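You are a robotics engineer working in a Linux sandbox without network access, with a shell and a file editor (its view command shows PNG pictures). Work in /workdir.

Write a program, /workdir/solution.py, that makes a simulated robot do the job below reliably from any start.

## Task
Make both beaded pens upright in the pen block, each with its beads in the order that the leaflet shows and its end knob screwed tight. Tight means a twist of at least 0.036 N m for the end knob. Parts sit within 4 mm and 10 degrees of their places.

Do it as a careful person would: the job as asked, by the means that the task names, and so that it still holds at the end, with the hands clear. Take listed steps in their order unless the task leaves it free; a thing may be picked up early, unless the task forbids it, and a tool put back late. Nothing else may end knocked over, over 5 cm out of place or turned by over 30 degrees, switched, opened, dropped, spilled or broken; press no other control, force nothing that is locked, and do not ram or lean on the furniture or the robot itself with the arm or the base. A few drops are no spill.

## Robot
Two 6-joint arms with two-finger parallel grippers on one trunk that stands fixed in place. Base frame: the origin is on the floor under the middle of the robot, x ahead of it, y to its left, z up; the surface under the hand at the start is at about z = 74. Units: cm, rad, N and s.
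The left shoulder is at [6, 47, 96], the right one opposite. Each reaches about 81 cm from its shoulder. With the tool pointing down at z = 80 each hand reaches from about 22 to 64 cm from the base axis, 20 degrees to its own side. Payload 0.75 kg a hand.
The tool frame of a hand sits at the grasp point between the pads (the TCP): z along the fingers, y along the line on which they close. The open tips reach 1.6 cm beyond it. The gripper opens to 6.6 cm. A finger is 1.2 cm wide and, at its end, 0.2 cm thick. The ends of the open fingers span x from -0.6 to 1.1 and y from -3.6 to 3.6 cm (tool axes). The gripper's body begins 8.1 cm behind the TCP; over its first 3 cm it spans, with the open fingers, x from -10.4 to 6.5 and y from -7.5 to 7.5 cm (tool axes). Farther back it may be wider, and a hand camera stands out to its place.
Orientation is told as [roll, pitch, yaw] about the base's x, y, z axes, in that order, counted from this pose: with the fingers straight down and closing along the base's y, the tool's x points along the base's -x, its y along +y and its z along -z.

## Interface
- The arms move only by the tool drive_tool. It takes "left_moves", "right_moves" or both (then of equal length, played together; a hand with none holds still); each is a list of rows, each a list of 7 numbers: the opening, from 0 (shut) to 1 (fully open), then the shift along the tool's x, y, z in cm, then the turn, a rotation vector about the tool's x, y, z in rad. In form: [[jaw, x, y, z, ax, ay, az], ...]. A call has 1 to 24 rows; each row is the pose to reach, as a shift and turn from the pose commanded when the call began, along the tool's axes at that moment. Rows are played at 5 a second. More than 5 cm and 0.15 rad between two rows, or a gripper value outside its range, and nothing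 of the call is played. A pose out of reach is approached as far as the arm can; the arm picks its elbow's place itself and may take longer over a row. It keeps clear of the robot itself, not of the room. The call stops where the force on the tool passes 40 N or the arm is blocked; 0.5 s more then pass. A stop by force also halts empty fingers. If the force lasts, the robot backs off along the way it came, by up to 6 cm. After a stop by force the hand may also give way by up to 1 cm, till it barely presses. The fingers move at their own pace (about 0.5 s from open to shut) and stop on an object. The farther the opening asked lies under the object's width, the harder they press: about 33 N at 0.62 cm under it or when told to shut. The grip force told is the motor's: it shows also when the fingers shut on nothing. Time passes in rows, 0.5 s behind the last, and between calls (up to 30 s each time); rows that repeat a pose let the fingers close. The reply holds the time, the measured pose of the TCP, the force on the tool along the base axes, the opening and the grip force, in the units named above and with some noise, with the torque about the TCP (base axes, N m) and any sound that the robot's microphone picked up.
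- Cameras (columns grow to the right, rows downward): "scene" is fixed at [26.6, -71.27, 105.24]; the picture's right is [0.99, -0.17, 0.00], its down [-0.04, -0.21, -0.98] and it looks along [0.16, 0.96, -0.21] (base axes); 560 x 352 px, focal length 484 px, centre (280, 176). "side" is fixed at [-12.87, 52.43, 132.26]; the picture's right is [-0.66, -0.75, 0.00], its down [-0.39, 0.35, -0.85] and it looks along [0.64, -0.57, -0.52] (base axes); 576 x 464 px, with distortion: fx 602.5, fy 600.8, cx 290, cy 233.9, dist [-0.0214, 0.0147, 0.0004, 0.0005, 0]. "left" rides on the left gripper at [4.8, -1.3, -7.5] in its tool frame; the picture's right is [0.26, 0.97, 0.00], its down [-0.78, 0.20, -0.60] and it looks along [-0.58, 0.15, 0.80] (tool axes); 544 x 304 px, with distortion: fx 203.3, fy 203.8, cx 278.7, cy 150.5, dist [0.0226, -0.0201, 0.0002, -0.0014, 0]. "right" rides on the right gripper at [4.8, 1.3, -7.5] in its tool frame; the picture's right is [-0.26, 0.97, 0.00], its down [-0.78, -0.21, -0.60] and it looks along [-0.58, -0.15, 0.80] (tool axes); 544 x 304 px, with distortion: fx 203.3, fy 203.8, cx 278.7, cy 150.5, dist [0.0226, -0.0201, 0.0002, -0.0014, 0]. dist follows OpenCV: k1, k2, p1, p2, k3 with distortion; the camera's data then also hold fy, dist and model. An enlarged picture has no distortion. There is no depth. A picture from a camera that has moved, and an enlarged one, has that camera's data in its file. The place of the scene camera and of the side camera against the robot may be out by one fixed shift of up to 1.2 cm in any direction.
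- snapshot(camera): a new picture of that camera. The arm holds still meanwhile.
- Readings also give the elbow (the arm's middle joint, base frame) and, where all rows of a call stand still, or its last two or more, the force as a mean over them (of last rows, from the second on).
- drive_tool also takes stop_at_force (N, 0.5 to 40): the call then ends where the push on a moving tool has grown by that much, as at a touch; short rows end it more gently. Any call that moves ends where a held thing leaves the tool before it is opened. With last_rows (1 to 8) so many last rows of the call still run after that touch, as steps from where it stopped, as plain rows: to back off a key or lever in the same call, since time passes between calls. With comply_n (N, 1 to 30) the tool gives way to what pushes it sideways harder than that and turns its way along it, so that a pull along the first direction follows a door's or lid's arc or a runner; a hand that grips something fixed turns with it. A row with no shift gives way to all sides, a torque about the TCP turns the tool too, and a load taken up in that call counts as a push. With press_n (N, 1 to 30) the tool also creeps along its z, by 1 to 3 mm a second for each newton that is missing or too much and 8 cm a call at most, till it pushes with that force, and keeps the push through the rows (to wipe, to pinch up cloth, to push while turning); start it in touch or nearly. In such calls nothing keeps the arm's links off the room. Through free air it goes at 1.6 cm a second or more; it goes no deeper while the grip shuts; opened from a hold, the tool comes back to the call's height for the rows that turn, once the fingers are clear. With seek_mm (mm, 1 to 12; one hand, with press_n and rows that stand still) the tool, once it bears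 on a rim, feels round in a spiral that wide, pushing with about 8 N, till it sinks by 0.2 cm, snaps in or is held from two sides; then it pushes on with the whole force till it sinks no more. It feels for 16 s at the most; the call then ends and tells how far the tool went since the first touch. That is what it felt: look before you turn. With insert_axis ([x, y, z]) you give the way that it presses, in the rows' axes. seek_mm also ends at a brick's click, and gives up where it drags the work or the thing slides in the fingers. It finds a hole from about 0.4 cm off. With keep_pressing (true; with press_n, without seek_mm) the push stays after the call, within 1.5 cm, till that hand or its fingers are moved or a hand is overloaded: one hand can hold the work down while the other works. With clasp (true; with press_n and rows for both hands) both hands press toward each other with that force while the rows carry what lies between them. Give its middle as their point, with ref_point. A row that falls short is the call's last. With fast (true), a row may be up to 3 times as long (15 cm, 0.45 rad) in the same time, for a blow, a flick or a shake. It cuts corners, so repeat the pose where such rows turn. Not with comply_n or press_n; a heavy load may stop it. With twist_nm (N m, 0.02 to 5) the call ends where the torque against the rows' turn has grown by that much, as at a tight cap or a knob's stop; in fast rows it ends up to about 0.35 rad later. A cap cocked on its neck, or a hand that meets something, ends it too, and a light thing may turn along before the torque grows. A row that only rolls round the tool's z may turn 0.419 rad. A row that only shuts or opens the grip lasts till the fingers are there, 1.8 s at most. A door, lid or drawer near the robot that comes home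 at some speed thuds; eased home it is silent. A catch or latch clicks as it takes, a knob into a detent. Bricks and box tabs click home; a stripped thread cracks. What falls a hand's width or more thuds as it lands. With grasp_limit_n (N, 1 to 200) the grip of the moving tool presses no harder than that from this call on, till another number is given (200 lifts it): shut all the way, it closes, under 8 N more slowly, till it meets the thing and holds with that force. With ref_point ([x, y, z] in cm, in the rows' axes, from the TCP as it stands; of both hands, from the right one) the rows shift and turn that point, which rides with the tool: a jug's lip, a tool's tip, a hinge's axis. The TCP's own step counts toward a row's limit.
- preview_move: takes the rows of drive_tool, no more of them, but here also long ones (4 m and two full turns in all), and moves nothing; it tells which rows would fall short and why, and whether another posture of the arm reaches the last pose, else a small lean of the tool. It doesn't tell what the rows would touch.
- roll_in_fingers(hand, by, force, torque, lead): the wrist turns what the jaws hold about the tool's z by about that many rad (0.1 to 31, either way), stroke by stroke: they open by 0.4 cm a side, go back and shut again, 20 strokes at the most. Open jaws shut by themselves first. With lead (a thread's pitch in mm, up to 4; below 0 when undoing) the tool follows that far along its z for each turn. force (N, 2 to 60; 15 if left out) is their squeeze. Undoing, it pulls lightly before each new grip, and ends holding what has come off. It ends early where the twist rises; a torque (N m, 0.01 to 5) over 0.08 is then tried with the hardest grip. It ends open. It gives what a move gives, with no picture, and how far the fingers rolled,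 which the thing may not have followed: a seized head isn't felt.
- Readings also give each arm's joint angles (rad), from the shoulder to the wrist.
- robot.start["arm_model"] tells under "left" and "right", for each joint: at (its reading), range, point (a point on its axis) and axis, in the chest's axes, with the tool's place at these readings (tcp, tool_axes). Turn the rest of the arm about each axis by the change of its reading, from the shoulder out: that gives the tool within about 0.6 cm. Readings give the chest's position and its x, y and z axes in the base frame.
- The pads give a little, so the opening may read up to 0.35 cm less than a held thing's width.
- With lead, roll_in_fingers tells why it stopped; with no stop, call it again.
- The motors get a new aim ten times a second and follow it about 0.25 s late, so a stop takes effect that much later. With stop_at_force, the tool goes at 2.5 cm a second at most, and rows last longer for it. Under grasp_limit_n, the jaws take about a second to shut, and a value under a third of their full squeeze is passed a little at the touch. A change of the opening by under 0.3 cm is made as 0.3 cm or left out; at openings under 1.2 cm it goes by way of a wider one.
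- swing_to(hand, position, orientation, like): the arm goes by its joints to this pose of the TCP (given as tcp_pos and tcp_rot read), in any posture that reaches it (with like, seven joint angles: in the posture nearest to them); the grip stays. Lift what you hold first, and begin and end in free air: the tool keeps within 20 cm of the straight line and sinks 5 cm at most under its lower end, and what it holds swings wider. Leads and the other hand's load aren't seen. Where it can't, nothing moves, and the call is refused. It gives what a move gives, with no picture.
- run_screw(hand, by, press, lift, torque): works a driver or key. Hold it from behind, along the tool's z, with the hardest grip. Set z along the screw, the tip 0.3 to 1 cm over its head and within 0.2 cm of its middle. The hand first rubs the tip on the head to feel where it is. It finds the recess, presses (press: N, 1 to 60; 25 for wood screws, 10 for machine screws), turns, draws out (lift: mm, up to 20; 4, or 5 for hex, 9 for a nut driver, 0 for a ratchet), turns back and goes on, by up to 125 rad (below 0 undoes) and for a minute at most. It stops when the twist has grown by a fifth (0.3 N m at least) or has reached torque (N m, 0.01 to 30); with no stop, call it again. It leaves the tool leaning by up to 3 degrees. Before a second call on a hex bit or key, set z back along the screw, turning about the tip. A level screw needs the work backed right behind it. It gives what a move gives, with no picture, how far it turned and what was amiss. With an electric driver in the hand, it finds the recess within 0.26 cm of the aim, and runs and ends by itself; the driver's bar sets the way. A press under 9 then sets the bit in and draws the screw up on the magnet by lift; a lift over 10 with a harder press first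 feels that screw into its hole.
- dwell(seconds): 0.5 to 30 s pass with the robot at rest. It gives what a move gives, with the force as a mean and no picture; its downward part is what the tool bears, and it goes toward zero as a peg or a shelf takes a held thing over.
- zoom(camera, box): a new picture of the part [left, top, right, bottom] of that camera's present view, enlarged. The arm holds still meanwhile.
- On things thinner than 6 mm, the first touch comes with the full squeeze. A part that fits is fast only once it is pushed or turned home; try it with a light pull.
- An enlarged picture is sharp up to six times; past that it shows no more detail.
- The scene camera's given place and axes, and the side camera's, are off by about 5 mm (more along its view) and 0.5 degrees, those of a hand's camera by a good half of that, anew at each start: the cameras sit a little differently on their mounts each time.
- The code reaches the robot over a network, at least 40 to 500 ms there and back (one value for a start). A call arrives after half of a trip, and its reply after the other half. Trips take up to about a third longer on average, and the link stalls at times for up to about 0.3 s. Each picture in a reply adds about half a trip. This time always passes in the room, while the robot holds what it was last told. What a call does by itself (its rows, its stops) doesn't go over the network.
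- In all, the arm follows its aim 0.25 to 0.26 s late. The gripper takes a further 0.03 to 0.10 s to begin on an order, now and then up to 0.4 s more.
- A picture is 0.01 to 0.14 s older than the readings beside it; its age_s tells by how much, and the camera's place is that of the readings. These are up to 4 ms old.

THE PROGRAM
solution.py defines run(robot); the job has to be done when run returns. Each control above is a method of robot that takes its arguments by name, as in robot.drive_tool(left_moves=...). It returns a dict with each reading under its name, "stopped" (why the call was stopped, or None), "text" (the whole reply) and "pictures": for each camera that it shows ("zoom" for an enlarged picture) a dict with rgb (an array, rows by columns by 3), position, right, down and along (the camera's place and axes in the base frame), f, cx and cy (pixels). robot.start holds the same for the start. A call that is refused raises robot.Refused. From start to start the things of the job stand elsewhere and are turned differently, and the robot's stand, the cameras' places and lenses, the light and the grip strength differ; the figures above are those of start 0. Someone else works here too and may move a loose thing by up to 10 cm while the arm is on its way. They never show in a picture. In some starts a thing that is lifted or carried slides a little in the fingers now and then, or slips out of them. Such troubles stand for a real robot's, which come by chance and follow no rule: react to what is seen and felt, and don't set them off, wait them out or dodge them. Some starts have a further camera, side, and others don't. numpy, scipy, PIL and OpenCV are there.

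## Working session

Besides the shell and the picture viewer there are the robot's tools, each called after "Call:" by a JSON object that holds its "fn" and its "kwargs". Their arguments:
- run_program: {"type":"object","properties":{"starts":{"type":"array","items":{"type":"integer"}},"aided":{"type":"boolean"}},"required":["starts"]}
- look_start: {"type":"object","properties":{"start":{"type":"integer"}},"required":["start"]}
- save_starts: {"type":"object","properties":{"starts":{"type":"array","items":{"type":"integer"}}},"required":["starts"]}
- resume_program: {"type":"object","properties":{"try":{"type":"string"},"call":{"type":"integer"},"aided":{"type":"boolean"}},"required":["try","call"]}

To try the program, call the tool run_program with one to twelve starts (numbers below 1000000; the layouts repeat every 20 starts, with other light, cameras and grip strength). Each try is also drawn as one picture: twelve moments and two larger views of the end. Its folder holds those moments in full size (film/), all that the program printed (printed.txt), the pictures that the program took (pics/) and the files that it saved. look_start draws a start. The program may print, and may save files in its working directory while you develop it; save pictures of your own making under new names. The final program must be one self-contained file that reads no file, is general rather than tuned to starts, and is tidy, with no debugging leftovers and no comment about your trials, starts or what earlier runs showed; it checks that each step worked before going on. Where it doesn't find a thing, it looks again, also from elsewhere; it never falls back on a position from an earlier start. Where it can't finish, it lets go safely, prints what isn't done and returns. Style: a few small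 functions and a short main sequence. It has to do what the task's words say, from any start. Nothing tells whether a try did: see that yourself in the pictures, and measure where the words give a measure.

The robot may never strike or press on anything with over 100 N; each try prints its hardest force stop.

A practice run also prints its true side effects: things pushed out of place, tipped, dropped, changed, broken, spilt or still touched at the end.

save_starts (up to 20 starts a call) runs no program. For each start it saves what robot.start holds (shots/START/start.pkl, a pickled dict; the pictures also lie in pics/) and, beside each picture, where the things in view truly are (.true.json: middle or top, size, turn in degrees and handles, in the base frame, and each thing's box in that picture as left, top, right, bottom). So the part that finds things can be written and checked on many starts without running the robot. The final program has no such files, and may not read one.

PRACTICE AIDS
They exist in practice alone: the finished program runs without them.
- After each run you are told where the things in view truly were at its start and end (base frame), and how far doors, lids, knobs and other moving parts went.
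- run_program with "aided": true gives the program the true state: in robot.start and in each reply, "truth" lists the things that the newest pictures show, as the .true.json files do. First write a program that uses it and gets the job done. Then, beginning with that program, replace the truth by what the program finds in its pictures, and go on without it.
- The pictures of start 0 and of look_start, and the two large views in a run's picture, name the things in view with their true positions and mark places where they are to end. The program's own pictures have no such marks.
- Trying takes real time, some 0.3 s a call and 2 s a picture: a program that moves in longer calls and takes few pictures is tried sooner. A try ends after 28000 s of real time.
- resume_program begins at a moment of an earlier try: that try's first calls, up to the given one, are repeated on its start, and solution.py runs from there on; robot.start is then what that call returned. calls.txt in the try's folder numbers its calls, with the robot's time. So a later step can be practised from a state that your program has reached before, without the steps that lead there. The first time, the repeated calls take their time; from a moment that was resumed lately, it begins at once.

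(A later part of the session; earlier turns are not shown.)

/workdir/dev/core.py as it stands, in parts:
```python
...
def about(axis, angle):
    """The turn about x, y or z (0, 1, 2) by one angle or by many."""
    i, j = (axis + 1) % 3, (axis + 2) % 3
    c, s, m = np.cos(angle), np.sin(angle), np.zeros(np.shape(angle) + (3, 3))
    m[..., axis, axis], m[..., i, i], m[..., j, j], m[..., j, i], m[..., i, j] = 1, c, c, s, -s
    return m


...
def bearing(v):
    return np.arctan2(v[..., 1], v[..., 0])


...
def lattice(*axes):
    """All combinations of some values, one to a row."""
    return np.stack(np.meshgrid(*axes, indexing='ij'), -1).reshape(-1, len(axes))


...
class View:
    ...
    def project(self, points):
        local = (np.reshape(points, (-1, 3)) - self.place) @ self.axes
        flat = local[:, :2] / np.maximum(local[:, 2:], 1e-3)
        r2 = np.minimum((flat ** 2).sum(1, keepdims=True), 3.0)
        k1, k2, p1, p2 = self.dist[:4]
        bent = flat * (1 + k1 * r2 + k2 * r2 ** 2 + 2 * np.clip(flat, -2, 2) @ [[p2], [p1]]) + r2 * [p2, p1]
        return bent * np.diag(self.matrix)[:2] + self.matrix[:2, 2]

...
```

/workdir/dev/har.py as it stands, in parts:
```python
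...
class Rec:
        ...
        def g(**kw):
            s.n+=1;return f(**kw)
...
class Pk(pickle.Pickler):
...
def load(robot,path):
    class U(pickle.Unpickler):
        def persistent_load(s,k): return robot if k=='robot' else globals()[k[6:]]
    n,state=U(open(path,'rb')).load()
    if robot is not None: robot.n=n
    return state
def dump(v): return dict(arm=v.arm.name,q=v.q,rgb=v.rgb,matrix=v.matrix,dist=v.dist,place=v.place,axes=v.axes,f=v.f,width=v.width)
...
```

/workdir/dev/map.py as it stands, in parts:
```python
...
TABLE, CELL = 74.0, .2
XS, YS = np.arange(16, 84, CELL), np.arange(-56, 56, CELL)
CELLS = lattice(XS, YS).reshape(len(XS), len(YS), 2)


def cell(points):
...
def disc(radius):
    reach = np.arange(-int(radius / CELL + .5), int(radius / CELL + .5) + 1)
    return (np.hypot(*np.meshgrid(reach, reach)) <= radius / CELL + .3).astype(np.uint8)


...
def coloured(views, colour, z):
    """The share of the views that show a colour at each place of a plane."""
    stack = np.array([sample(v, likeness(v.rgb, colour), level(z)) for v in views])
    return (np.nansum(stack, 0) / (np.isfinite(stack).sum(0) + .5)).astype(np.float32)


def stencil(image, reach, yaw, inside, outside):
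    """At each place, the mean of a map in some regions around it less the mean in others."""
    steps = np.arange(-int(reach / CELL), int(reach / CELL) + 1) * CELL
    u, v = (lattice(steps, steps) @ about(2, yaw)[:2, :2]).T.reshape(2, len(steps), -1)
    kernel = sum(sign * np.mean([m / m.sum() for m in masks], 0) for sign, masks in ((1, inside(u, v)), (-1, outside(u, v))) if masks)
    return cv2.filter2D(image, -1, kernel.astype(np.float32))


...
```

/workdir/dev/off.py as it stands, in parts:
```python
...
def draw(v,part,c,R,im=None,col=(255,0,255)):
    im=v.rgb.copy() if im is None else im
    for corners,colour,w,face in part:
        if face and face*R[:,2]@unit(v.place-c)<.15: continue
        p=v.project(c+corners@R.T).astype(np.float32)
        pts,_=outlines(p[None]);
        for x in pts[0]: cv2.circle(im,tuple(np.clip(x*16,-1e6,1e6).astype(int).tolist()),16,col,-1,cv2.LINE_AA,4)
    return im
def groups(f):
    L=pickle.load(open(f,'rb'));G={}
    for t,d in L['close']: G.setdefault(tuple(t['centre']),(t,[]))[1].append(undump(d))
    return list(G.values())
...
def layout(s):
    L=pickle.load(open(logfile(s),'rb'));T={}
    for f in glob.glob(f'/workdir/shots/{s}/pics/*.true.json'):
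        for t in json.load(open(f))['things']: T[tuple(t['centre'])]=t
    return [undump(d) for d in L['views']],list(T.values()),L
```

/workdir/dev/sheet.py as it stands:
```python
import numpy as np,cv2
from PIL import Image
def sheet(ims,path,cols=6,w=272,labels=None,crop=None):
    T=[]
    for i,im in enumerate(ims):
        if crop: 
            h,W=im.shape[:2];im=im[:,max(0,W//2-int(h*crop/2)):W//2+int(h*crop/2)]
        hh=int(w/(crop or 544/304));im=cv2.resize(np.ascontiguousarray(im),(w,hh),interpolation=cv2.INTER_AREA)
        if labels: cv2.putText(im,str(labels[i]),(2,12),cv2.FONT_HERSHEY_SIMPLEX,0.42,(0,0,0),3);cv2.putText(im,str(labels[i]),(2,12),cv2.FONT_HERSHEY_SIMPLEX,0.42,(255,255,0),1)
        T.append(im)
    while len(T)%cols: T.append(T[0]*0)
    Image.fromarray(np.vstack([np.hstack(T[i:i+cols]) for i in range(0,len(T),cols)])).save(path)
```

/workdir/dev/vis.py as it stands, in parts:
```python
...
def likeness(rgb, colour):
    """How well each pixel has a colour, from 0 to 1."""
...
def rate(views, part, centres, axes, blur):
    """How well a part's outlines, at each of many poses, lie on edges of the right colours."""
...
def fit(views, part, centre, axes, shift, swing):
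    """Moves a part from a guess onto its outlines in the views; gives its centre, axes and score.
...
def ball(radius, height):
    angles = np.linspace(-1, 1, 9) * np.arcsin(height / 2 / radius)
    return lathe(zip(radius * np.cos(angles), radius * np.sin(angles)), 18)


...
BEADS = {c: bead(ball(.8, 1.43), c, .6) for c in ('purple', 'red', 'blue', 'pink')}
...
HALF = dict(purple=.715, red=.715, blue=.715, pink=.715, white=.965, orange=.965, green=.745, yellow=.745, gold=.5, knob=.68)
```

View /workdir/v/m.jpg

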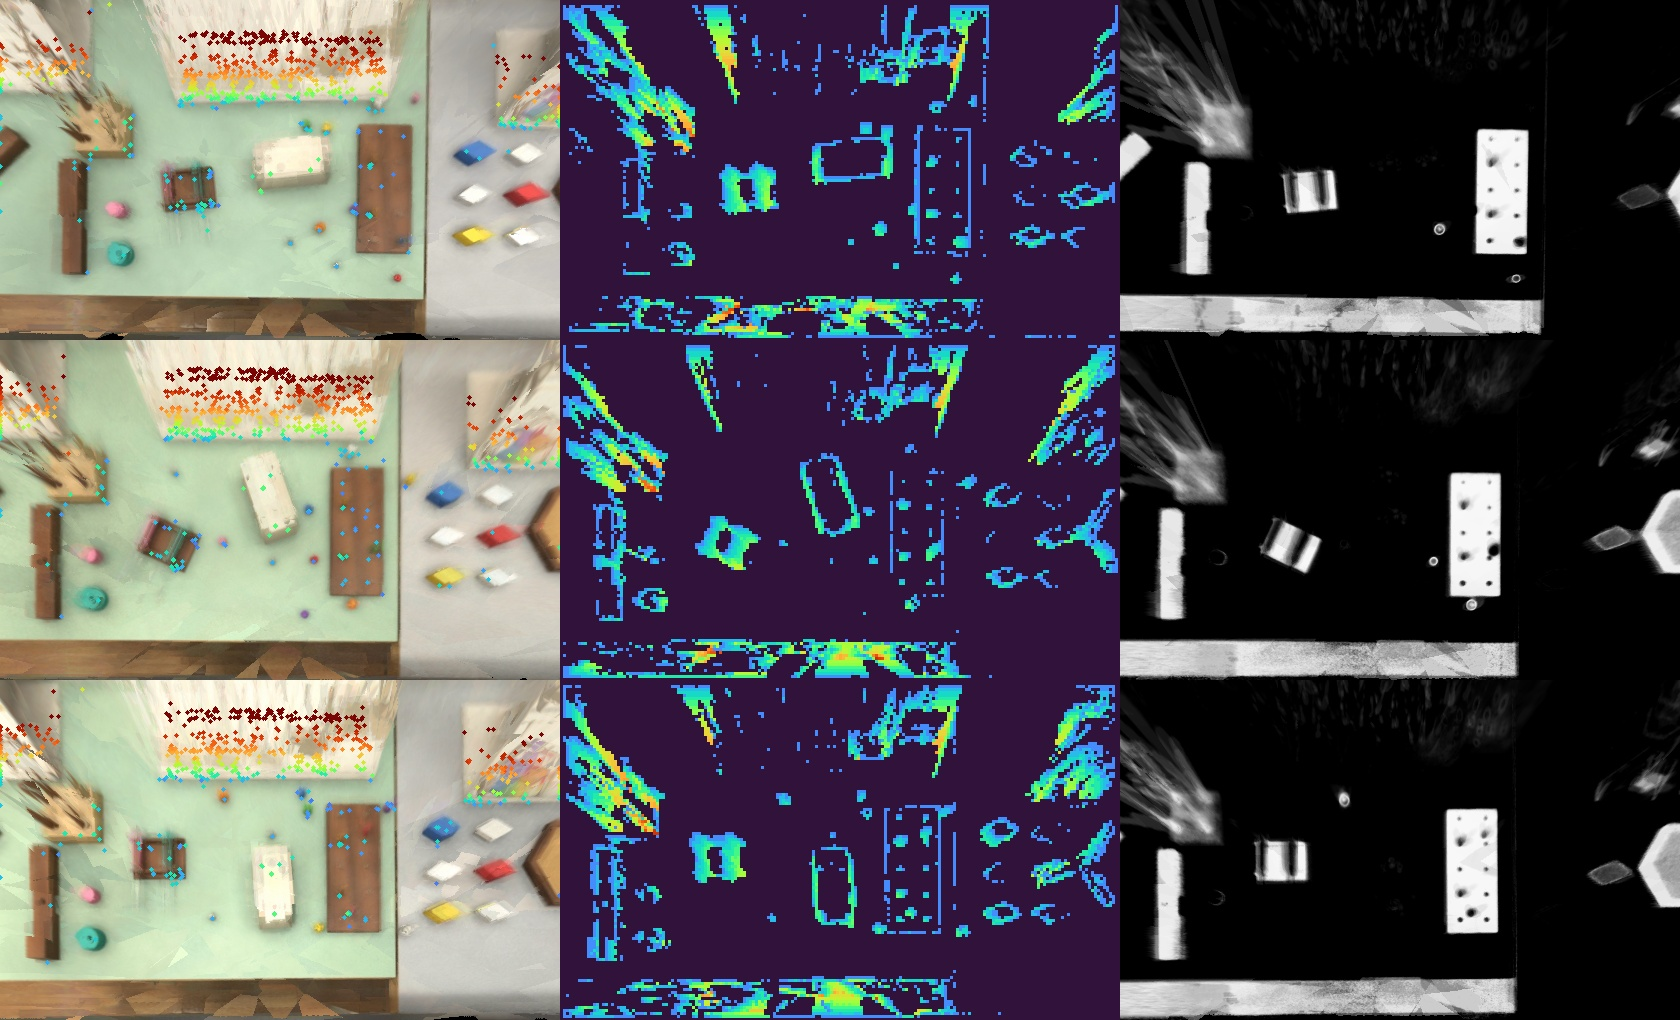

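```bash
cd /workdir; cat >> dev/vis.py <<'EOF'


def fit_loose(views, name, centre):
    """Finds a bead or knob that may lie any way up."""
    part = BEADS[name]
    radius = norm(part[0][0], axis=1).mean()
    centre = fit(views, [(ball(radius, 1.9 * radius), part[0][1], 1, 0)], centre, np.eye(3), .45, 0)[0]
    upright = fit(views, part, centre, np.eye(3), .1, [0, 0, .4])
    turns = Rotation.random(1500, 0).as_matrix()
    best = turns[np.argsort(-rate(views, part, np.tile(centre, (len(turns), 1)), turns, .07))[:3]]
    tilted = max((fit(views, part, centre, axes, .08, .12) for axes in best), key=lambda found: found[2])
    return upright, tilted
EOF
cat > /tmp/f.py <<'EOF'
exec(open('/workdir/dev/off.py').read())
KIND=dict(round=('purple','red','blue','pink'),large=('white','orange'),facet=('green','yellow'),space=('gold',));KIND['end k']=('knob',)
rng=np.random.default_rng(1)
for f in sys.argv[1:]:
    for t,V in groups(f):
        k=t['name'][:5]
        if k not in KIND: continue
        c=np.array(t['centre']);v=V[0]
        px=v.project(c)[0].astype(int)
        name=max(KIND[k],key=lambda n:likeness(v.rgb,n)[max(px[1]-40,0):px[1]+40,max(px[0]-40,0):px[0]+40].mean() if n!='knob' else 0)
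        c0=fit(V,BEADS[name],c,np.eye(3),.5,0)[0]+rng.normal(0,.25,3)
        t0=time.time();U,Tl=fit_loose(V[:2],name,c0)
        print(f.split('/')[1][4:],name,len(V),'true',t['tilt'],t['yaw'],'| up %.2f tilt %.2f'%(U[2],Tl[2]),'tilt %.0f'%np.degrees(np.arccos(Tl[1][2,2])),'bear %.0f'%(np.degrees(bearing(Tl[1][:,2]))%180),U[0]-c,Tl[0]-U[0],'%.1f'%(time.time()-t0),flush=True)
EOF
(dev/py /tmp/f.py runs/008_start4/log.pkl runs/008_start14/log.pkl runs/009_start0/log.pkl > /tmp/d0.txt 2>&1 &) ; dev/py /tmp/f.py runs/009_start{7,9,11}/log.pkl > /tmp/d1.txt 2>&1; sleep 8; cat /tmp/d0.txt /tmp/d1.txt
```

```text
start4 knob 3 true 0 84.0 | up 0.67 tilt 0.67 tilt 3 bear 166 [ 0.16 -0.42 -0.41] [-0.04  0.02  0.01] 1.2
start4 gold 2 true 0 -90.0 | up 0.12 tilt 0.14 tilt 79 bear 164 [-0.53  0.27  0.52] [-0.1  -0.01  0.08] 1.4
start4 purple 3 true 83 2.0 | up 0.46 tilt 0.75 tilt 84 bear 89 [-0.13 -0.64 -0.34] [-0.01 -0.01  0.02] 1.5
start4 gold 3 true 0 -90.0 | up 1.17 tilt 1.18 tilt 3 bear 62 [ 0.   -0.59 -0.3 ] [0. 0. 0.] 1.6
start4 white 3 true 0 -9.0 | up 0.75 tilt 0.75 tilt 1 bear 42 [ 0.03 -0.65 -0.02] [-0.01 -0.01  0.  ] 1.5
start4 green 3 true 0 13.0 | up 0.97 tilt 0.97 tilt 0 bear 81 [ 0.05 -0.7  -0.29] [ 0.  0. -0.] 1.2
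start4 red 3 true 0 -114.0 | up 1.00 tilt 1.00 tilt 1 bear 50 [-0.15 -0.76 -0.4 ] [0.01 0.01 0.  ] 1.5
start4 yellow 3 true 0 -92.0 | up 1.04 tilt 1.04 tilt 180 bear 110 [ 0.05 -0.53 -0.23] [ 0. -0. -0.] 1.1
start4 blue 3 true 0 46.0 | up 1.04 tilt 1.05 tilt 180 bear 161 [ 0.1  -0.54 -0.36] [-0.  0.  0.] 1.5
start4 orange 3 true 66 65.0 | up 0.52 tilt 0.55 tilt 105 bear 172 [-0.02 -0.81 -0.44] [ 0.    0.01 -0.01] 1.5
start4 gold 3 true 0 -90.0 | up 1.14 tilt 1.14 tilt 1 bear 68 [-0.   -0.69 -0.38] [-0.   -0.01  0.  ] 1.5
start4 pink 3 true 0 126.0 | up 0.74 tilt 0.78 tilt 2 bear 7 [-0.05 -0.52 -0.46] [ 0.02  0.1  -0.02] 1.4
start4 knob 3 true 0 147.0 | up 0.75 tilt 0.76 tilt 0 bear 80 [ 0.08 -0.54 -0.34] [ 0.    0.   -0.01] 1.3
start14 orange 3 true 0 27.0 | up 1.00 tilt 1.00 tilt 1 bear 157 [-0.24  0.54 -0.1 ] [-0.02  0.01  0.  ] 1.5
start14 knob 3 true 0 39.0 | up 0.39 tilt 0.39 tilt 1 bear 91 [-0.19  0.22 -0.07] [-0.02  0.02  0.02] 1.2
start14 knob 3 true 0 -94.0 | up 0.70 tilt 0.70 tilt 0 bear 154 [-0.18  0.43 -0.14] [ 0. -0.  0.] 1.3
start14 gold 2 true 0 -90.0 | up 0.29 tilt 0.34 tilt 11 bear 33 [-0.47  0.16 -0.02] [0.05 0.05 0.04] 1.5
start14 purple 3 true 0 101.0 | up 0.94 tilt 0.94 tilt 1 bear 95 [-0.    0.5   0.07] [-0.  0.  0.] 1.4
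start14 gold 3 true 0 -90.0 | up 1.20 tilt 1.20 tilt 1 bear 42 [-0.06  0.38 -0.02] [ 0.01  0.01 -0.  ] 1.5
start14 white 2 true 66 13.0 | up 0.30 tilt 0.51 tilt 72 bear 113 [ 0.03  0.41 -0.05] [-0.   -0.07  0.09] 1.4
start14 green 3 true 0 -168.0 | up 1.03 tilt 1.03 tilt 180 bear 21 [-0.12  0.5   0.06] [-0. -0.  0.] 1.1
start14 red 3 true 0 -77.0 | up 1.08 tilt 1.08 tilt 1 bear 37 [-0.01  0.47 -0.04] [0. 0. 0.] 1.4
start14 yellow 3 true 0 14.0 | up 1.06 tilt 1.06 tilt 0 bear 163 [-0.1   0.3   0.09] [ 0.  0. -0.] 1.0
start14 blue 3 true 0 179.0 | up 1.02 tilt 1.02 tilt 1 bear 129 [-0.1   0.55 -0.03] [-0.  0.  0.] 1.4
start14 gold 3 true 0 -90.0 | up 1.19 tilt 1.19 tilt 1 bear 144 [-0.06  0.47  0.01] [ 0. -0.  0.] 1.5
start14 pink 3 true 180 -177.0 | up 0.76 tilt 0.78 tilt 7 bear 87 [-0.08  0.26  0.11] [ 0.    0.09 -0.02] 1.4
start0 white 3 true 0 41.0 | up 0.86 tilt 0.86 tilt 1 bear 135 [ 0.21  0.03 -0.21] [ 0.  0. -0.] 1.3
start0 orange 3 true 0 -59.0 | up 0.62 tilt 0.63 tilt 1 bear 173 [ 0.43 -0.02 -0.57] [ 0.02 -0.   -0.01] 1.2
start0 pink 3 true 0 -139.0 | up 0.93 tilt 0.93 tilt 1 bear 124 [ 0.18  0.05 -0.13] [-0.  0. -0.] 1.3
start0 knob 3 true 0 14.0 | up 0.70 tilt 0.70 tilt 3 bear 139 [ 0.15  0.1  -0.14] [-0.06  0.03  0.02] 1.1
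start0 knob 3 true 0 -143.0 | up 0.73 tilt 0.79 tilt 2 bear 170 [ 0.17 -0.   -0.2 ] [-0.02  0.    0.  ] 1.2
start0 purple 3 true 0 -89.0 | up 0.95 tilt 0.95 tilt 1 bear 47 [ 0.26  0.08 -0.2 ] [-0. -0. -0.] 1.3
start0 gold 3 true 0 -93.0 | up 1.09 tilt 1.10 tilt 0 bear 177 [ 0.27 -0.03 -0.12] [-0. -0.  0.] 1.4
start0 green 3 true 133 163.0 | up 0.39 tilt 0.84 tilt 48 bear 53 [ 0.25  0.12 -0.25] [-0.02 -0.    0.03] 1.0
start0 red 3 true 0 -77.0 | up 0.98 tilt 0.98 tilt 1 bear 84 [ 0.33  0.19 -0.24] [-0.  0.  0.] 1.4
start0 yellow 3 true 0 14.0 | up 1.05 tilt 1.05 tilt 179 bear 74 [ 0.32  0.1  -0.16] [ 0.  0. -0.] 1.0
start0 blue 3 true 0 156.0 | up 0.75 tilt 0.77 tilt 7 bear 99 [ 0.34  0.12 -0.23] [ 0.01 -0.07  0.01] 1.3
start0 gold 3 true 0 -93.0 | up 1.20 tilt 1.21 tilt 1 bear 56 [ 0.26  0.   -0.16] [ 0.    0.01 -0.  ] 1.4
start7 blue 3 true 0 -155.0 | up 1.11 tilt 1.11 tilt 1 bear 73 [-0.21  0.01 -0.28] [-0.  0. -0.] 1.5
start7 pink 3 true 0 -167.0 | up 1.00 tilt 0.99 tilt 179 bear 166 [-0.25 -0.01 -0.34] [-0.01  0.    0.  ] 1.4
start7 knob 2 true 0 -19.0 | up 0.74 tilt 0.75 tilt 1 bear 12 [-0.15 -0.04 -0.31] [ 0.  0. -0.] 1.3
start7 knob 3 true 0 138.0 | up 0.67 tilt 0.68 tilt 0 bear 140 [-0.17 -0.03 -0.33] [ 0.    0.   -0.01] 1.3
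start7 purple 2 true 0 124.0 | up 0.96 tilt 0.97 tilt 179 bear 21 [-0.29  0.04 -0.33] [-0.  0. -0.] 1.4
start7 gold 3 true 0 -90.0 | up 1.23 tilt 1.23 tilt 0 bear 137 [-0.22  0.09 -0.32] [0. 0. 0.] 1.6
start7 white 3 true 0 116.0 | up 0.86 tilt 0.85 tilt 1 bear 27 [-0.27  0.02 -0.32] [-0. -0. -0.] 1.4
start7 green 3 true 0 -64.0 | up 1.02 tilt 1.02 tilt 1 bear 57 [-0.22  0.1  -0.29] [0. 0. 0.] 1.1
start7 red 3 true 0 -50.0 | up 1.11 tilt 1.12 tilt 179 bear 43 [-0.31  0.06 -0.26] [0.   0.   0.01] 1.5
start7 yellow 3 true 47 19.0 | up 0.39 tilt 1.00 tilt 131 bear 132 [-0.25  0.11 -0.37] [-0.02 -0.05  0.02] 1.1
start7 orange 3 true 0 -39.0 | up 0.99 tilt 0.99 tilt 1 bear 25 [-0.3  -0.   -0.33] [-0. -0. -0.] 1.4
start7 gold 3 true 0 -90.0 | up 1.24 tilt 1.24 tilt 0 bear 55 [-0.24  0.06 -0.31] [-0. -0.  0.] 1.4
start9 knob 3 true 0 71.0 | up 0.71 tilt 0.72 tilt 1 bear 155 [ 0.29 -0.14 -0.28] [-0.03  0.01  0.01] 1.2
start9 purple 3 true 0 43.0 | up 0.89 tilt 0.90 tilt 1 bear 170 [ 0.23 -0.22 -0.31] [-0.01  0.   -0.  ] 1.4
start9 gold 3 true 0 -90.0 | up 1.17 tilt 1.18 tilt 1 bear 38 [ 0.28 -0.1  -0.34] [0.01 0.   0.  ] 1.5
start9 white 3 true 0 66.0 | up 0.78 tilt 0.79 tilt 179 bear 68 [ 0.25 -0.07 -0.31] [-0.   -0.01 -0.  ] 1.4
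start9 green 2 true 0 144.0 | up 1.04 tilt 1.04 tilt 179 bear 149 [ 0.28 -0.13 -0.26] [-0.  0. -0.] 1.1
start9 red 3 true 0 115.0 | up 1.02 tilt 1.02 tilt 179 bear 115 [ 0.26 -0.2  -0.27] [-0.  0. -0.] 1.7
start9 yellow 3 true 0 111.0 | up 0.56 tilt 0.53 tilt 1 bear 5 [ 0.18 -0.12 -0.24] [ 0.06  0.05 -0.08] 1.1
start9 blue 2 true 0 -113.0 | up 0.97 tilt 0.98 tilt 179 bear 91 [ 0.28 -0.07 -0.32] [0.   0.01 0.  ] 1.4
start9 orange 3 true 0 150.0 | up 1.05 tilt 1.05 tilt 178 bear 29 [ 0.28 -0.2  -0.38] [-0.01 -0.01 -0.01] 1.4
start9 gold 3 true 0 -90.0 | up 1.13 tilt 1.13 tilt 0 bear 3 [ 0.26 -0.18 -0.29] [-0.  0. -0.] 1.5
start9 pink 3 true 0 -156.0 | up 0.68 tilt 0.68 tilt 179 bear 127 [ 0.31  0.06 -0.39] [ 0.01  0.01 -0.01] 1.5
start9 knob 3 true 0 33.0 | up 0.74 tilt 0.76 tilt 1 bear 94 [ 0.24 -0.06 -0.33] [ 0.01  0.02 -0.01] 1.3
start11 pink 3 true 0 -103.0 | up 0.70 tilt 0.74 tilt 4 bear 31 [-0.55 -0.21 -0.08] [ 0.   -0.01 -0.02] 1.3
start11 knob 3 true 0 -82.0 | up 0.67 tilt 0.67 tilt 0 bear 33 [-0.54 -0.38 -0.12] [-0.  0.  0.] 1.1
start11 knob 3 true 0 132.0 | up 0.69 tilt 0.60 tilt 2 bear 161 [-0.57 -0.26 -0.14] [-0.13  0.15  0.19] 1.2
start11 purple 3 true 0 44.0 | up 0.53 tilt 0.52 tilt 179 bear 57 [-0.31 -0.43 -0.05] [ 0.01  0.01 -0.02] 1.4
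start11 gold 3 true 0 -90.0 | up 0.81 tilt 0.82 tilt 0 bear 115 [-0.73 -0.52  0.18] [ 0. -0. -0.] 1.4
start11 white 3 true 0 -115.0 | up 0.79 tilt 0.79 tilt 1 bear 169 [-0.69 -0.27 -0.07] [-0.01  0.   -0.  ] 1.4
start11 green 3 true 0 -84.0 | up 0.54 tilt 0.54 tilt 1 bear 15 [-0.65 -0.59  0.34] [-0.    0.   -0.01] 1.0
start11 red 3 true 0 -107.0 | up 0.74 tilt 0.74 tilt 179 bear 77 [-0.66 -0.25 -0.02] [-0.   -0.01  0.01] 1.3
start11 yellow 3 true 90 -16.0 | up 0.39 tilt 0.63 tilt 94 bear 75 [-0.74 -0.26 -0.03] [-0.    0.    0.02] 1.0
start11 blue 3 true 0 113.0 | up 0.95 tilt 0.95 tilt 179 bear 173 [-0.68 -0.28 -0.04] [-0.01 -0.    0.  ] 1.3
start11 orange 2 true 0 -87.0 | up 0.95 tilt 0.95 tilt 1 bear 59 [-0.68 -0.17 -0.1 ] [-0.01 -0.01 -0.01] 1.3
start11 gold 3 true 0 -90.0 | up 1.10 tilt 1.10 tilt 0 bear 19 [-0.71 -0.31 -0.01] [ 0.  0. -0.] 1.4
```

```bash
cd /workdir; tail -14 dev/vis.py; cat > /tmp/f2.py <<'EOF'
exec(open('/workdir/dev/off.py').read())
ims=[]
for f,idx,name in [('009_start11',3,'purple'),('009_start11',6,'green'),('009_start9',6,'yellow'),('009_start9',10,'pink'),('009_start0',1,'orange'),('008_start14',1,'knob'),('008_start4',9,'orange'),('008_start4',1,'gold')]:
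    G=[g for g in groups(f'runs/{f}/log.pkl') if g[0]['name'][:5] in('round','large','facet','space','end k')]
    t,V=G[idx];c=np.array(t['centre']);c0=fit(V,BEADS[name],c,np.eye(3),.5,0)[0]
    U,Tl=fit_loose(V[:2],name,c0);print(f,name,t['name'],t['centre'],round(U[2],2),round(Tl[2],2))
    for v in V[:2]: ims.append(cv2.resize(draw(v,BEADS[name],Tl[0],Tl[1]),(408,228),interpolation=cv2.INTER_AREA))
cv2.imwrite('v/m.jpg',np.vstack([np.hstack(ims[i:i+4]) for i in range(0,len(ims),4)])[...,::-1])
EOF
dev/py /tmp/f2.py
```

```text
BEADS['knob'] = KNOB
HALF = dict(purple=.715, red=.715, blue=.715, pink=.715, white=.965, orange=.965, green=.745, yellow=.745, gold=.5, knob=.68)


def fit_loose(views, name, centre):
    """Finds a bead or knob that may lie any way up."""
    part = BEADS[name]
    radius = norm(part[0][0], axis=1).mean()
    centre = fit(views, [(ball(radius, 1.9 * radius), part[0][1], 1, 0)], centre, np.eye(3), .45, 0)[0]
    upright = fit(views, part, centre, np.eye(3), .1, [0, 0, .4])
    turns = Rotation.random(1500, 0).as_matrix()
    best = turns[np.argsort(-rate(views, part, np.tile(centre, (len(turns), 1)), turns, .07))[:3]]
    tilted = max((fit(views, part, centre, axes, .08, .12) for axes in best), key=lambda found: found[2])
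    return upright, tilted
009_start11 purple round bead [29.6, -4.9, 74.7] 0.53 0.53
009_start11 green faceted bead [42.3, -18.4, 75.6] 0.55 0.54
009_start9 yellow faceted bead [37.0, -14.8, 74.7] 0.56 0.53
009_start9 pink round bead [41.9, -21.6, 75.6] 0.68 0.67
009_start0 orange large bead [35.8, 11.9, 75.0] 0.62 0.63
008_start14 knob end knob [36.5, 13.0, 74.7] 0.39 0.39
008_start4 orange large bead [60.8, -12.6, 75.0] 0.52 0.54
008_start4 gold spacer ring [32.4, 36.5, 75.0] 0.34 0.35
```

View /workdir/v/m.jpg

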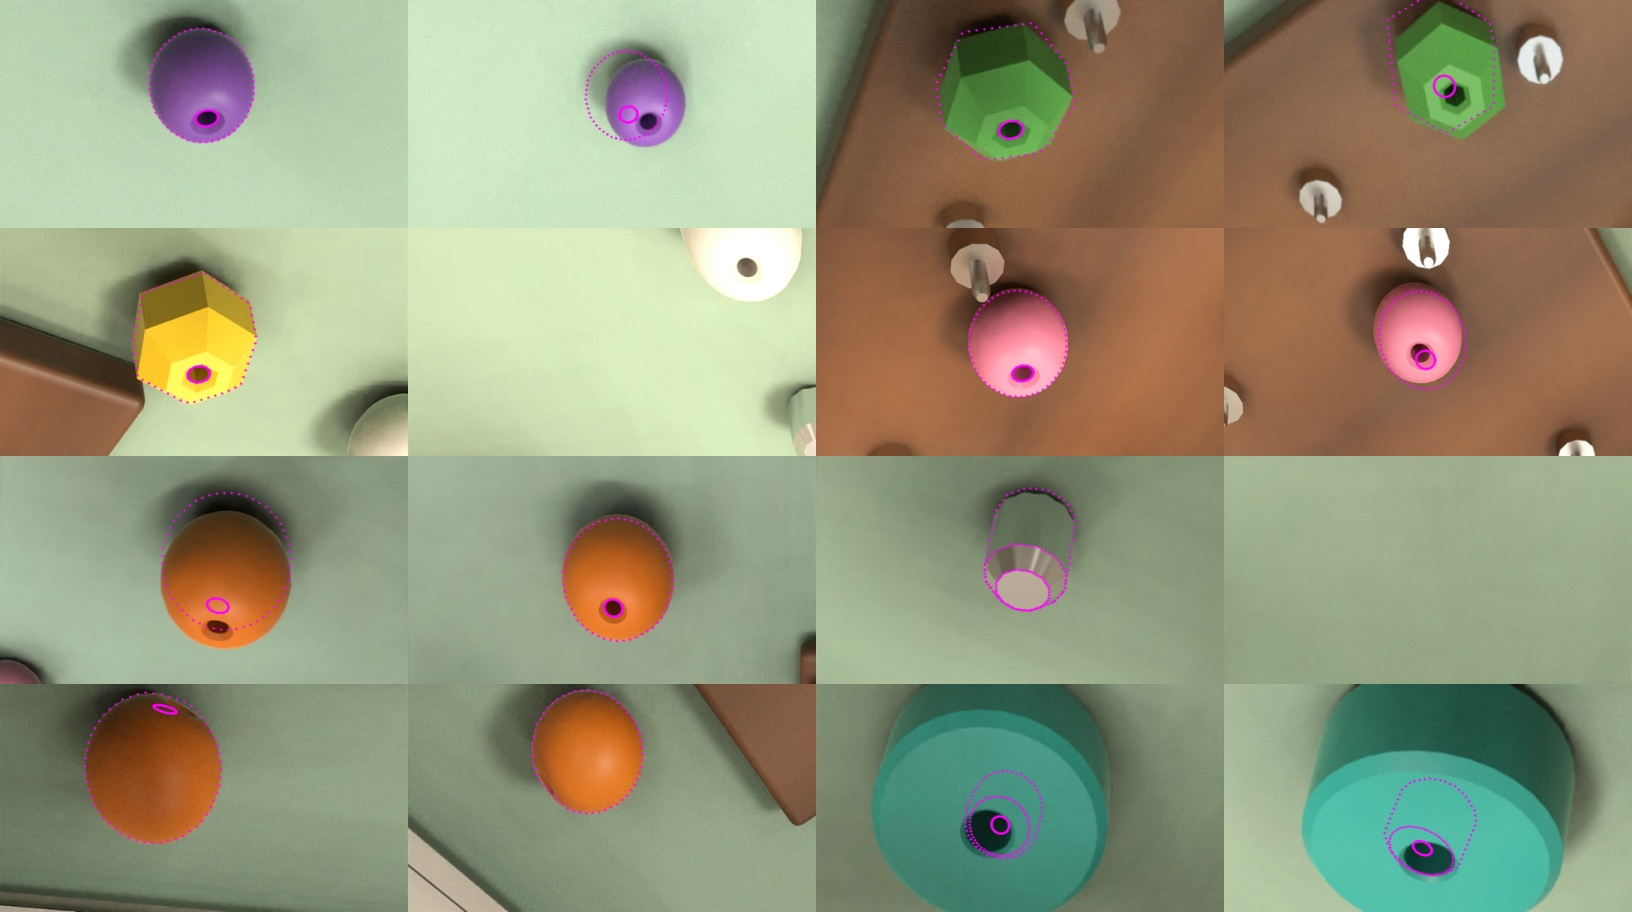

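```bash
cd /workdir
python - <<'EOF'
m=open('dev/map.py').read()
m=m[:m.index('def stencil(')]+'''def stencil(image, yaw, regions):
    """At each place, a weighted sum of a map's means over some regions around it."""
    u, v = (lattice(STENCIL, STENCIL) @ about(2, yaw)[:2, :2]).T.reshape(2, len(STENCIL), -1)
    kernel = sum(weight * mask / mask.sum() for weight, mask in regions(u, v))
    rim = min(np.flatnonzero(kernel.any(0))[0], np.flatnonzero(kernel.any(1))[0])
    return cv2.filter2D(image, -1, kernel[rim:len(kernel) - rim, rim:len(kernel) - rim].astype(np.float32))


def find_oblong(image, length, width, holes=()):
    """The best place for a rectangle in a map: its score, its centre and its axes."""
    def regions(u, v):
        outside = np.maximum(np.abs(u) - length / 2, np.abs(v) - width / 2)
        return [(1, outside < 0), (-1, np.abs(outside - .6) < .4)] + [(-.3, np.hypot(u - at, v) < .5) for at in holes]

    yaw = 0
    for step in (.1, .012):
        yaw = max(yaw + step * np.arange(-16, 16) if step > .05 else yaw + step * np.arange(-6, 7),
                  key=lambda angle: stencil(image, angle, regions).max())
    score = stencil(image, yaw, regions)
    return score.max(), CELLS[np.unravel_index(score.argmax(), score.shape)], about(2, yaw)


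def find_spots(views, name, free, wood):
    """The places that look most like a bead or a knob, best first."""
    body, colour = BEADS[name][0][0], 'white' if name == 'knob' else name
    radius = norm(body[:, :2], axis=1).max()
    ring = lambda u, v: np.abs(np.hypot(u, v) - radius - .7) < .3
    found = []
    for z in TABLE + HALF[name] + np.array([.1, 1.1]):
        score = stencil(coloured(views, colour, z), 0, lambda u, v: [(1, np.hypot(u, v) < .8 * radius), (-.6, ring(u, v))])
        score = free * (score + dict(white=-.4, gold=.2).get(colour, 0) * stencil(wood, 0, lambda u, v: [(1, ring(u, v))]))
        tops = np.argwhere((score >= cv2.dilate(score, disc(1.0))) & (score > .15))
        for i, j in sorted(tops.tolist(), key=lambda ij: -score[tuple(ij)])[:60]:
            found.append((score[i, j], np.append(CELLS[i, j], z)))
    return found
'''
m=m.replace("CELLS = lattice(XS, YS).reshape(len(XS), len(YS), 2)\n","CELLS = lattice(XS, YS).reshape(len(XS), len(YS), 2)\nSTENCIL = CELL * np.arange(-75, 76)\n")
open('dev/map.py','w').write(m)
EOF
cat > /tmp/d.py <<'EOF'
import os;os.environ['PARTS']='core vis map'
exec(open('/workdir/dev/off.py').read())
KIND=dict(purple='round',green='facet',red='round',blue='round',pink='round',orange='large',yellow='facet',gold='spacer b',white='large',knob='end k')
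for s in map(int,sys.argv[1:]):
    V,T,L=layout(s);t0=time.time();row=[];free=np.ones(CELLS.shape[:2],np.float32)
    sc,c,R=find_oblong(coloured(V,'white',77.7),14,6.6,(-4,4));t=[t for t in T if t['name']=='pen block'][0]
    off=c-t['centre'][:2];row.append(f'blk {sc:.2f} {off} {(np.degrees(bearing(R[:,0]))-t["yaw"]+90)%180-90:.0f}')
    free[(np.abs((CELLS-c)@R[:2,:2])<[7.3,3.6]).all(2)]=0
    wood=coloured(V,'wood',74.9);sc,c,R=find_oblong(wood,25,10.4);t=[t for t in T if t['name']=='bead board'][0]
    off=c-t['centre'][:2];row.append(f'brd {sc:.2f} {off} {(np.degrees(bearing(R[:,0]))-t["yaw"]+180)%180-90:.1f}')
    for c,t in zip(('teal','pink'),sorted([t for t in T if t['name']=='pen blank'],key=lambda t:t['centre'][1])):
        sc,p,R=find_oblong(coloured(V,c,76.2),6.7,1.0);y=np.radians(t['yaw']+90);u=np.array([np.cos(y),np.sin(y)])
        row.append(f'{c} {sc:.2f} {norm(p-off-t["centre"][:2]-3.5*u):.1f} {(np.degrees(bearing(R[:,0])-y)+90)%180-90:.0f}')
        loc=(CELLS-off-t['centre'][:2])@about(2,y)[:2,:2];free[(np.abs(loc)<[9,1.3]).all(2)]=0
    out={}
    for c,k in KIND.items():
        C=sorted(find_spots(V,c,free,wood),key=lambda p:-p[0]);P=np.array([t['centre'] for t in T if t['name'].startswith(k)])
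        if c in('white','knob'):
            D=[]
            for sc,p in C:
                tries=p+lattice([-.25,0,.25],[-.25,0,.25],[-.1])
                S=np.array([rate([v],BEADS[c][:1] if c=='white' else BEADS[c],tries,np.tile(np.eye(3),(len(tries),1,1)),.12) for v in V if (np.abs(v.project(p)[0]-[272,152])<[262,142]).all()]+[np.zeros(9)]*6)
                D.append((sc,np.sort(S,0)[-6:].mean(0).max(),np.sort(S,0)[-12:].mean(0).max(),*p,norm(P[:,:2]+off-p[:2],axis=1).min()<1))
            out[c]=np.array(D)
        D=[]
        for v,p in C:
            if all(norm(p[:2]-d[1][:2])>1.3 for d in D): D.append((v,p))
        ok=[norm(P[:,:2]+off[:2]-p[:2],axis=1).min()<1.0 for v,p in D];n=2 if c in('gold','knob') else 1
        good=[i for i in range(len(D)) if ok[i]][:n]
        for i in good: free[norm(CELLS-D[i][1][:2],axis=2)<1.4]=0
        if good!=list(range(n)): row.append(f"{c} RANK{good}")
    pickle.dump(out,open(f'/tmp/pale{s}.pkl','wb'))
    print(s,' '.join(row),round(time.time()-t0),flush=True)
EOF
(dev/py /tmp/d.py 0 1 2 3 4 5 6 7 8 9 > /tmp/d0.txt 2>&1 &) ; dev/py /tmp/d.py 10 11 12 13 14 15 16 17 18 19 > /tmp/d1.txt 2>&1; sleep 8; cat /tmp/d0.txt /tmp/d1.txt
cat > /tmp/p.py <<'EOF'
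import pickle,numpy as np
np.set_printoptions(precision=2,suppress=True,linewidth=200)
for c in('white','knob'):
  for w in((1,0,0),(0,1,0),(0,0,1),(1,2,0),(1,0,2),(1,0,4)):
    R=[]
    for s in range(20):
        D=pickle.load(open(f'/tmp/pale{s}.pkl','rb'))[c];sc=D[:,:3]@w;g=D[:,6]>0
        G=D[g];gs=sc[g]
        if not g.any(): R.append(-9);continue
        if c=='knob':
            far=np.linalg.norm(G[:,3:5]-G[gs.argmax(),3:5],axis=1)>1.5;gs=gs[far] if far.any() else np.array([-9.])
        R.append(gs.max()-sc[~g].max())
    print(c,w,np.array(R))
EOF
python /tmp/p.py
```

```text
Traceback (most recent call last):
  File "/tmp/d.py", line 9, in <module>
    wood=coloured(V,'wood',74.9);sc,c,R=find_oblong(wood,25,10.4);t=[t for t in T if t['name']=='bead board'][0]
                                                                    ~~~~~~~~~~~~~~~~~~~~~~~~~~~~~~~~~~~~~~~~~^^^
IndexError: list index out of range
Traceback (most recent call last):
  File "/tmp/d.py", line 9, in <module>
    wood=coloured(V,'wood',74.9);sc,c,R=find_oblong(wood,25,10.4);t=[t for t in T if t['name']=='bead board'][0]
                                                                    ~~~~~~~~~~~~~~~~~~~~~~~~~~~~~~~~~~~~~~~~~^^^
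IndexError: list index out of rangeTraceback (most recent call last):
  File "/tmp/p.py", line 7, in <module>
    D=pickle.load(open(f'/tmp/pale{s}.pkl','rb'))[c];sc=D[:,:3]@w;g=D[:,6]>0
                  ~~~~^^^^^^^^^^^^^^^^^^^^^^^^^^
FileNotFoundError: [Errno 2] No such file or directory: '/tmp/pale0.pkl'
```

```bash
cd /workdir; python - <<'EOF'
s=open('/tmp/d.py').read()
s=s.replace("t=[t for t in T if t['name']=='bead board'][0]\n    off=c-t['centre'][:2];row.append(f'brd {sc:.2f} {off} {(np.degrees(bearing(R[:,0]))-t[\"yaw\"]+180)%180-90:.1f}')","row.append(f'brd {sc:.2f} {np.degrees(bearing(R[:,0])):.1f}')")
open('/tmp/d.py','w').write(s)
EOF
dev/py /tmp/d.py 0 1 2 3 4 5 6 7 8 9 > /tmp/d0.txt 2>&1 & dev/py /tmp/d.py 10 11 12 13 14 15 16 17 18 19 > /tmp/d1.txt 2>&1; wait; cat /tmp/d0.txt /tmp/d1.txt; python /tmp/p.py
```

```text
0 blk 0.46 [0.1 0.1] 0 brd 0.85 -2.1 teal 0.85 0.2 1 pink 0.83 0.2 1 red RANK[3] 16
1 blk 0.47 [-0.  -0.6] -1 brd 0.88 -0.7 teal 0.86 0.6 0 pink 0.86 0.7 -0 knob RANK[1, 4] 15
2 blk 0.46 [ 0.5 -0.1] 1 brd 0.85 0.7 teal 0.84 0.1 -2 pink 0.89 0.1 1 15
3 blk 0.12 [-1.  0.] 0 brd 0.83 -0.7 teal 0.85 0.2 -0 pink 0.68 0.3 -0 gold RANK[0, 2] 15
4 blk 0.38 [-0.2 -0.7] -1 brd 0.83 -0.7 teal 0.74 0.5 2 pink 0.74 0.4 2 red RANK[4] 16
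5 blk 0.37 [-0.2  0. ] 0 brd 0.80 0.0 teal 0.83 0.2 0 pink 0.59 0.3 1 knob RANK[0, 3] 15
6 blk 0.27 [0.1 0. ] -0 brd 0.83 0.7 teal 0.84 0.4 -0 pink 0.85 0.1 -0 knob RANK[3, 46] 15
7 blk 0.51 [-0.6  0.1] 1 brd 0.83 0.0 teal 0.82 0.5 2 pink 0.84 0.6 2 16
8 blk 0.70 [-0.   0.2] -1 brd 0.80 -0.7 teal 0.89 0.2 1 pink 0.86 0.2 1 15
9 blk 0.51 [0.2 0. ] -0 brd 0.84 -0.7 teal 0.74 0.2 1 pink 0.76 0.5 1 15
10 blk 0.46 [-0.6  0.1] -1 brd 0.79 -0.7 teal 0.87 0.5 1 pink 0.78 0.4 2 knob RANK[1, 2] 16
11 blk 0.41 [-0.6 -0.3] 0 brd 0.85 0.0 teal 0.82 0.0 1 pink 0.80 0.2 1 knob RANK[8] 16
12 blk 0.64 [-0.   0.1] -0 brd 0.74 0.0 teal 0.86 0.4 1 pink 0.67 0.4 1 red RANK[1] pink RANK[1] knob RANK[5, 51] 15
13 blk 0.83 [-0.   0.4] -0 brd 0.87 0.7 teal 0.86 0.7 1 pink 0.90 0.4 1 knob RANK[1, 2] 15
14 blk 0.59 [-0.1  0.4] 1 brd 0.87 0.7 teal 0.85 0.1 2 pink 0.80 0.2 2 white RANK[55] knob RANK[0, 24] 15
15 blk 0.34 [-0.1 -0.2] 0 brd 0.84 0.7 teal 0.87 0.5 -0 pink 0.86 0.6 -0 16
16 blk 0.43 [0.3 0.4] 1 brd 0.88 0.0 teal 0.88 0.1 1 pink 0.76 0.2 1 knob RANK[1] 15
17 blk 0.54 [-0.   0.1] -1 brd 0.88 -2.1 teal 0.87 0.2 -0 pink 0.86 0.3 -0 knob RANK[47, 55] 16
18 blk 0.55 [-0.2  0.1] 0 brd 0.89 0.0 teal 0.80 0.3 1 pink 0.85 0.4 1 knob RANK[2, 3] 15
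19 blk 0.61 [-0.6 -0.2] 1 brd 0.83 -1.4 teal 0.88 0.4 1 pink 0.89 0.3 1 16
white (1, 0, 0) [ 0.33  0.06  0.19  0.34  0.32  0.22  0.15  0.28  0.28  0.28  0.23  0.16  0.19  0.26 -0.15  0.32  0.17  0.22  0.21  0.3 ]
white (0, 1, 0) [ 0.24  0.08  0.11  0.22  0.22  0.02  0.01  0.16  0.15  0.1   0.05  0.08  0.09  0.24 -0.08  0.15  0.13  0.19  0.19  0.22]
white (0, 0, 1) [ 0.21  0.12 -0.12  0.12 -0.01 -0.1   0.08  0.09  0.22  0.13 -0.15  0.07  0.12  0.23 -0.15  0.16  0.11  0.17  0.14  0.21]
white (1, 2, 0) [ 0.83  0.31  0.48  0.79  0.78  0.33  0.21  0.64  0.61  0.61  0.34  0.33  0.48  0.76 -0.23  0.67  0.44  0.65  0.61  0.73]
white (1, 0, 2) [ 0.76  0.23 -0.05  0.59  0.3   0.02  0.31  0.46  0.73  0.54 -0.07  0.3   0.43  0.74 -0.42  0.63  0.39  0.59  0.49  0.72]
white (1, 0, 4) [ 1.19  0.43 -0.28  0.83  0.28 -0.17  0.47  0.64  1.18  0.81 -0.37  0.44  0.67  1.19 -0.72  0.94  0.61  0.94  0.76  1.13]
knob (1, 0, 0) [ 0.04 -0.08  0.04  0.18  0.05 -0.03 -0.12  0.05  0.01  0.01 -0.01 -9.67 -0.13 -0.04 -0.12  0.13 -9.68 -0.12 -0.05  0.05]
knob (0, 1, 0) [ 0.08  0.1   0.15  0.12  0.03 -0.31 -0.1   0.02 -0.12  0.17  0.13 -9.82 -0.22  0.09 -0.01 -0.09 -9.78  0.05 -0.13  0.03]
knob (0, 0, 1) [ 0.16 -0.23  0.18  0.27  0.02 -0.39  0.11 -0.21  0.08  0.18  0.14 -9.74 -0.49 -0.2   0.12  0.04 -9.66  0.15 -0.38 -0.12]
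knob (1, 2, 0) [  0.33   0.26   0.51   0.58   0.26  -0.52  -0.22   0.24  -0.14   0.48   0.37 -11.17  -0.54   0.36   0.04   0.01 -11.07   0.08  -0.15   0.23]
knob (1, 0, 2) [  0.49  -0.44   0.55   0.75   0.14  -0.69   0.34  -0.25   0.35   0.47   0.43 -11.    -1.08  -0.27   0.29   0.28 -10.84   0.29  -0.62  -0.06]
knob (1, 0, 4) [  0.84  -0.91   0.9    1.3    0.2   -1.48   0.57  -0.67   0.52   0.84   0.72 -12.48  -2.06  -0.67   0.57   0.36 -12.17   0.58  -1.39  -0.29]
```

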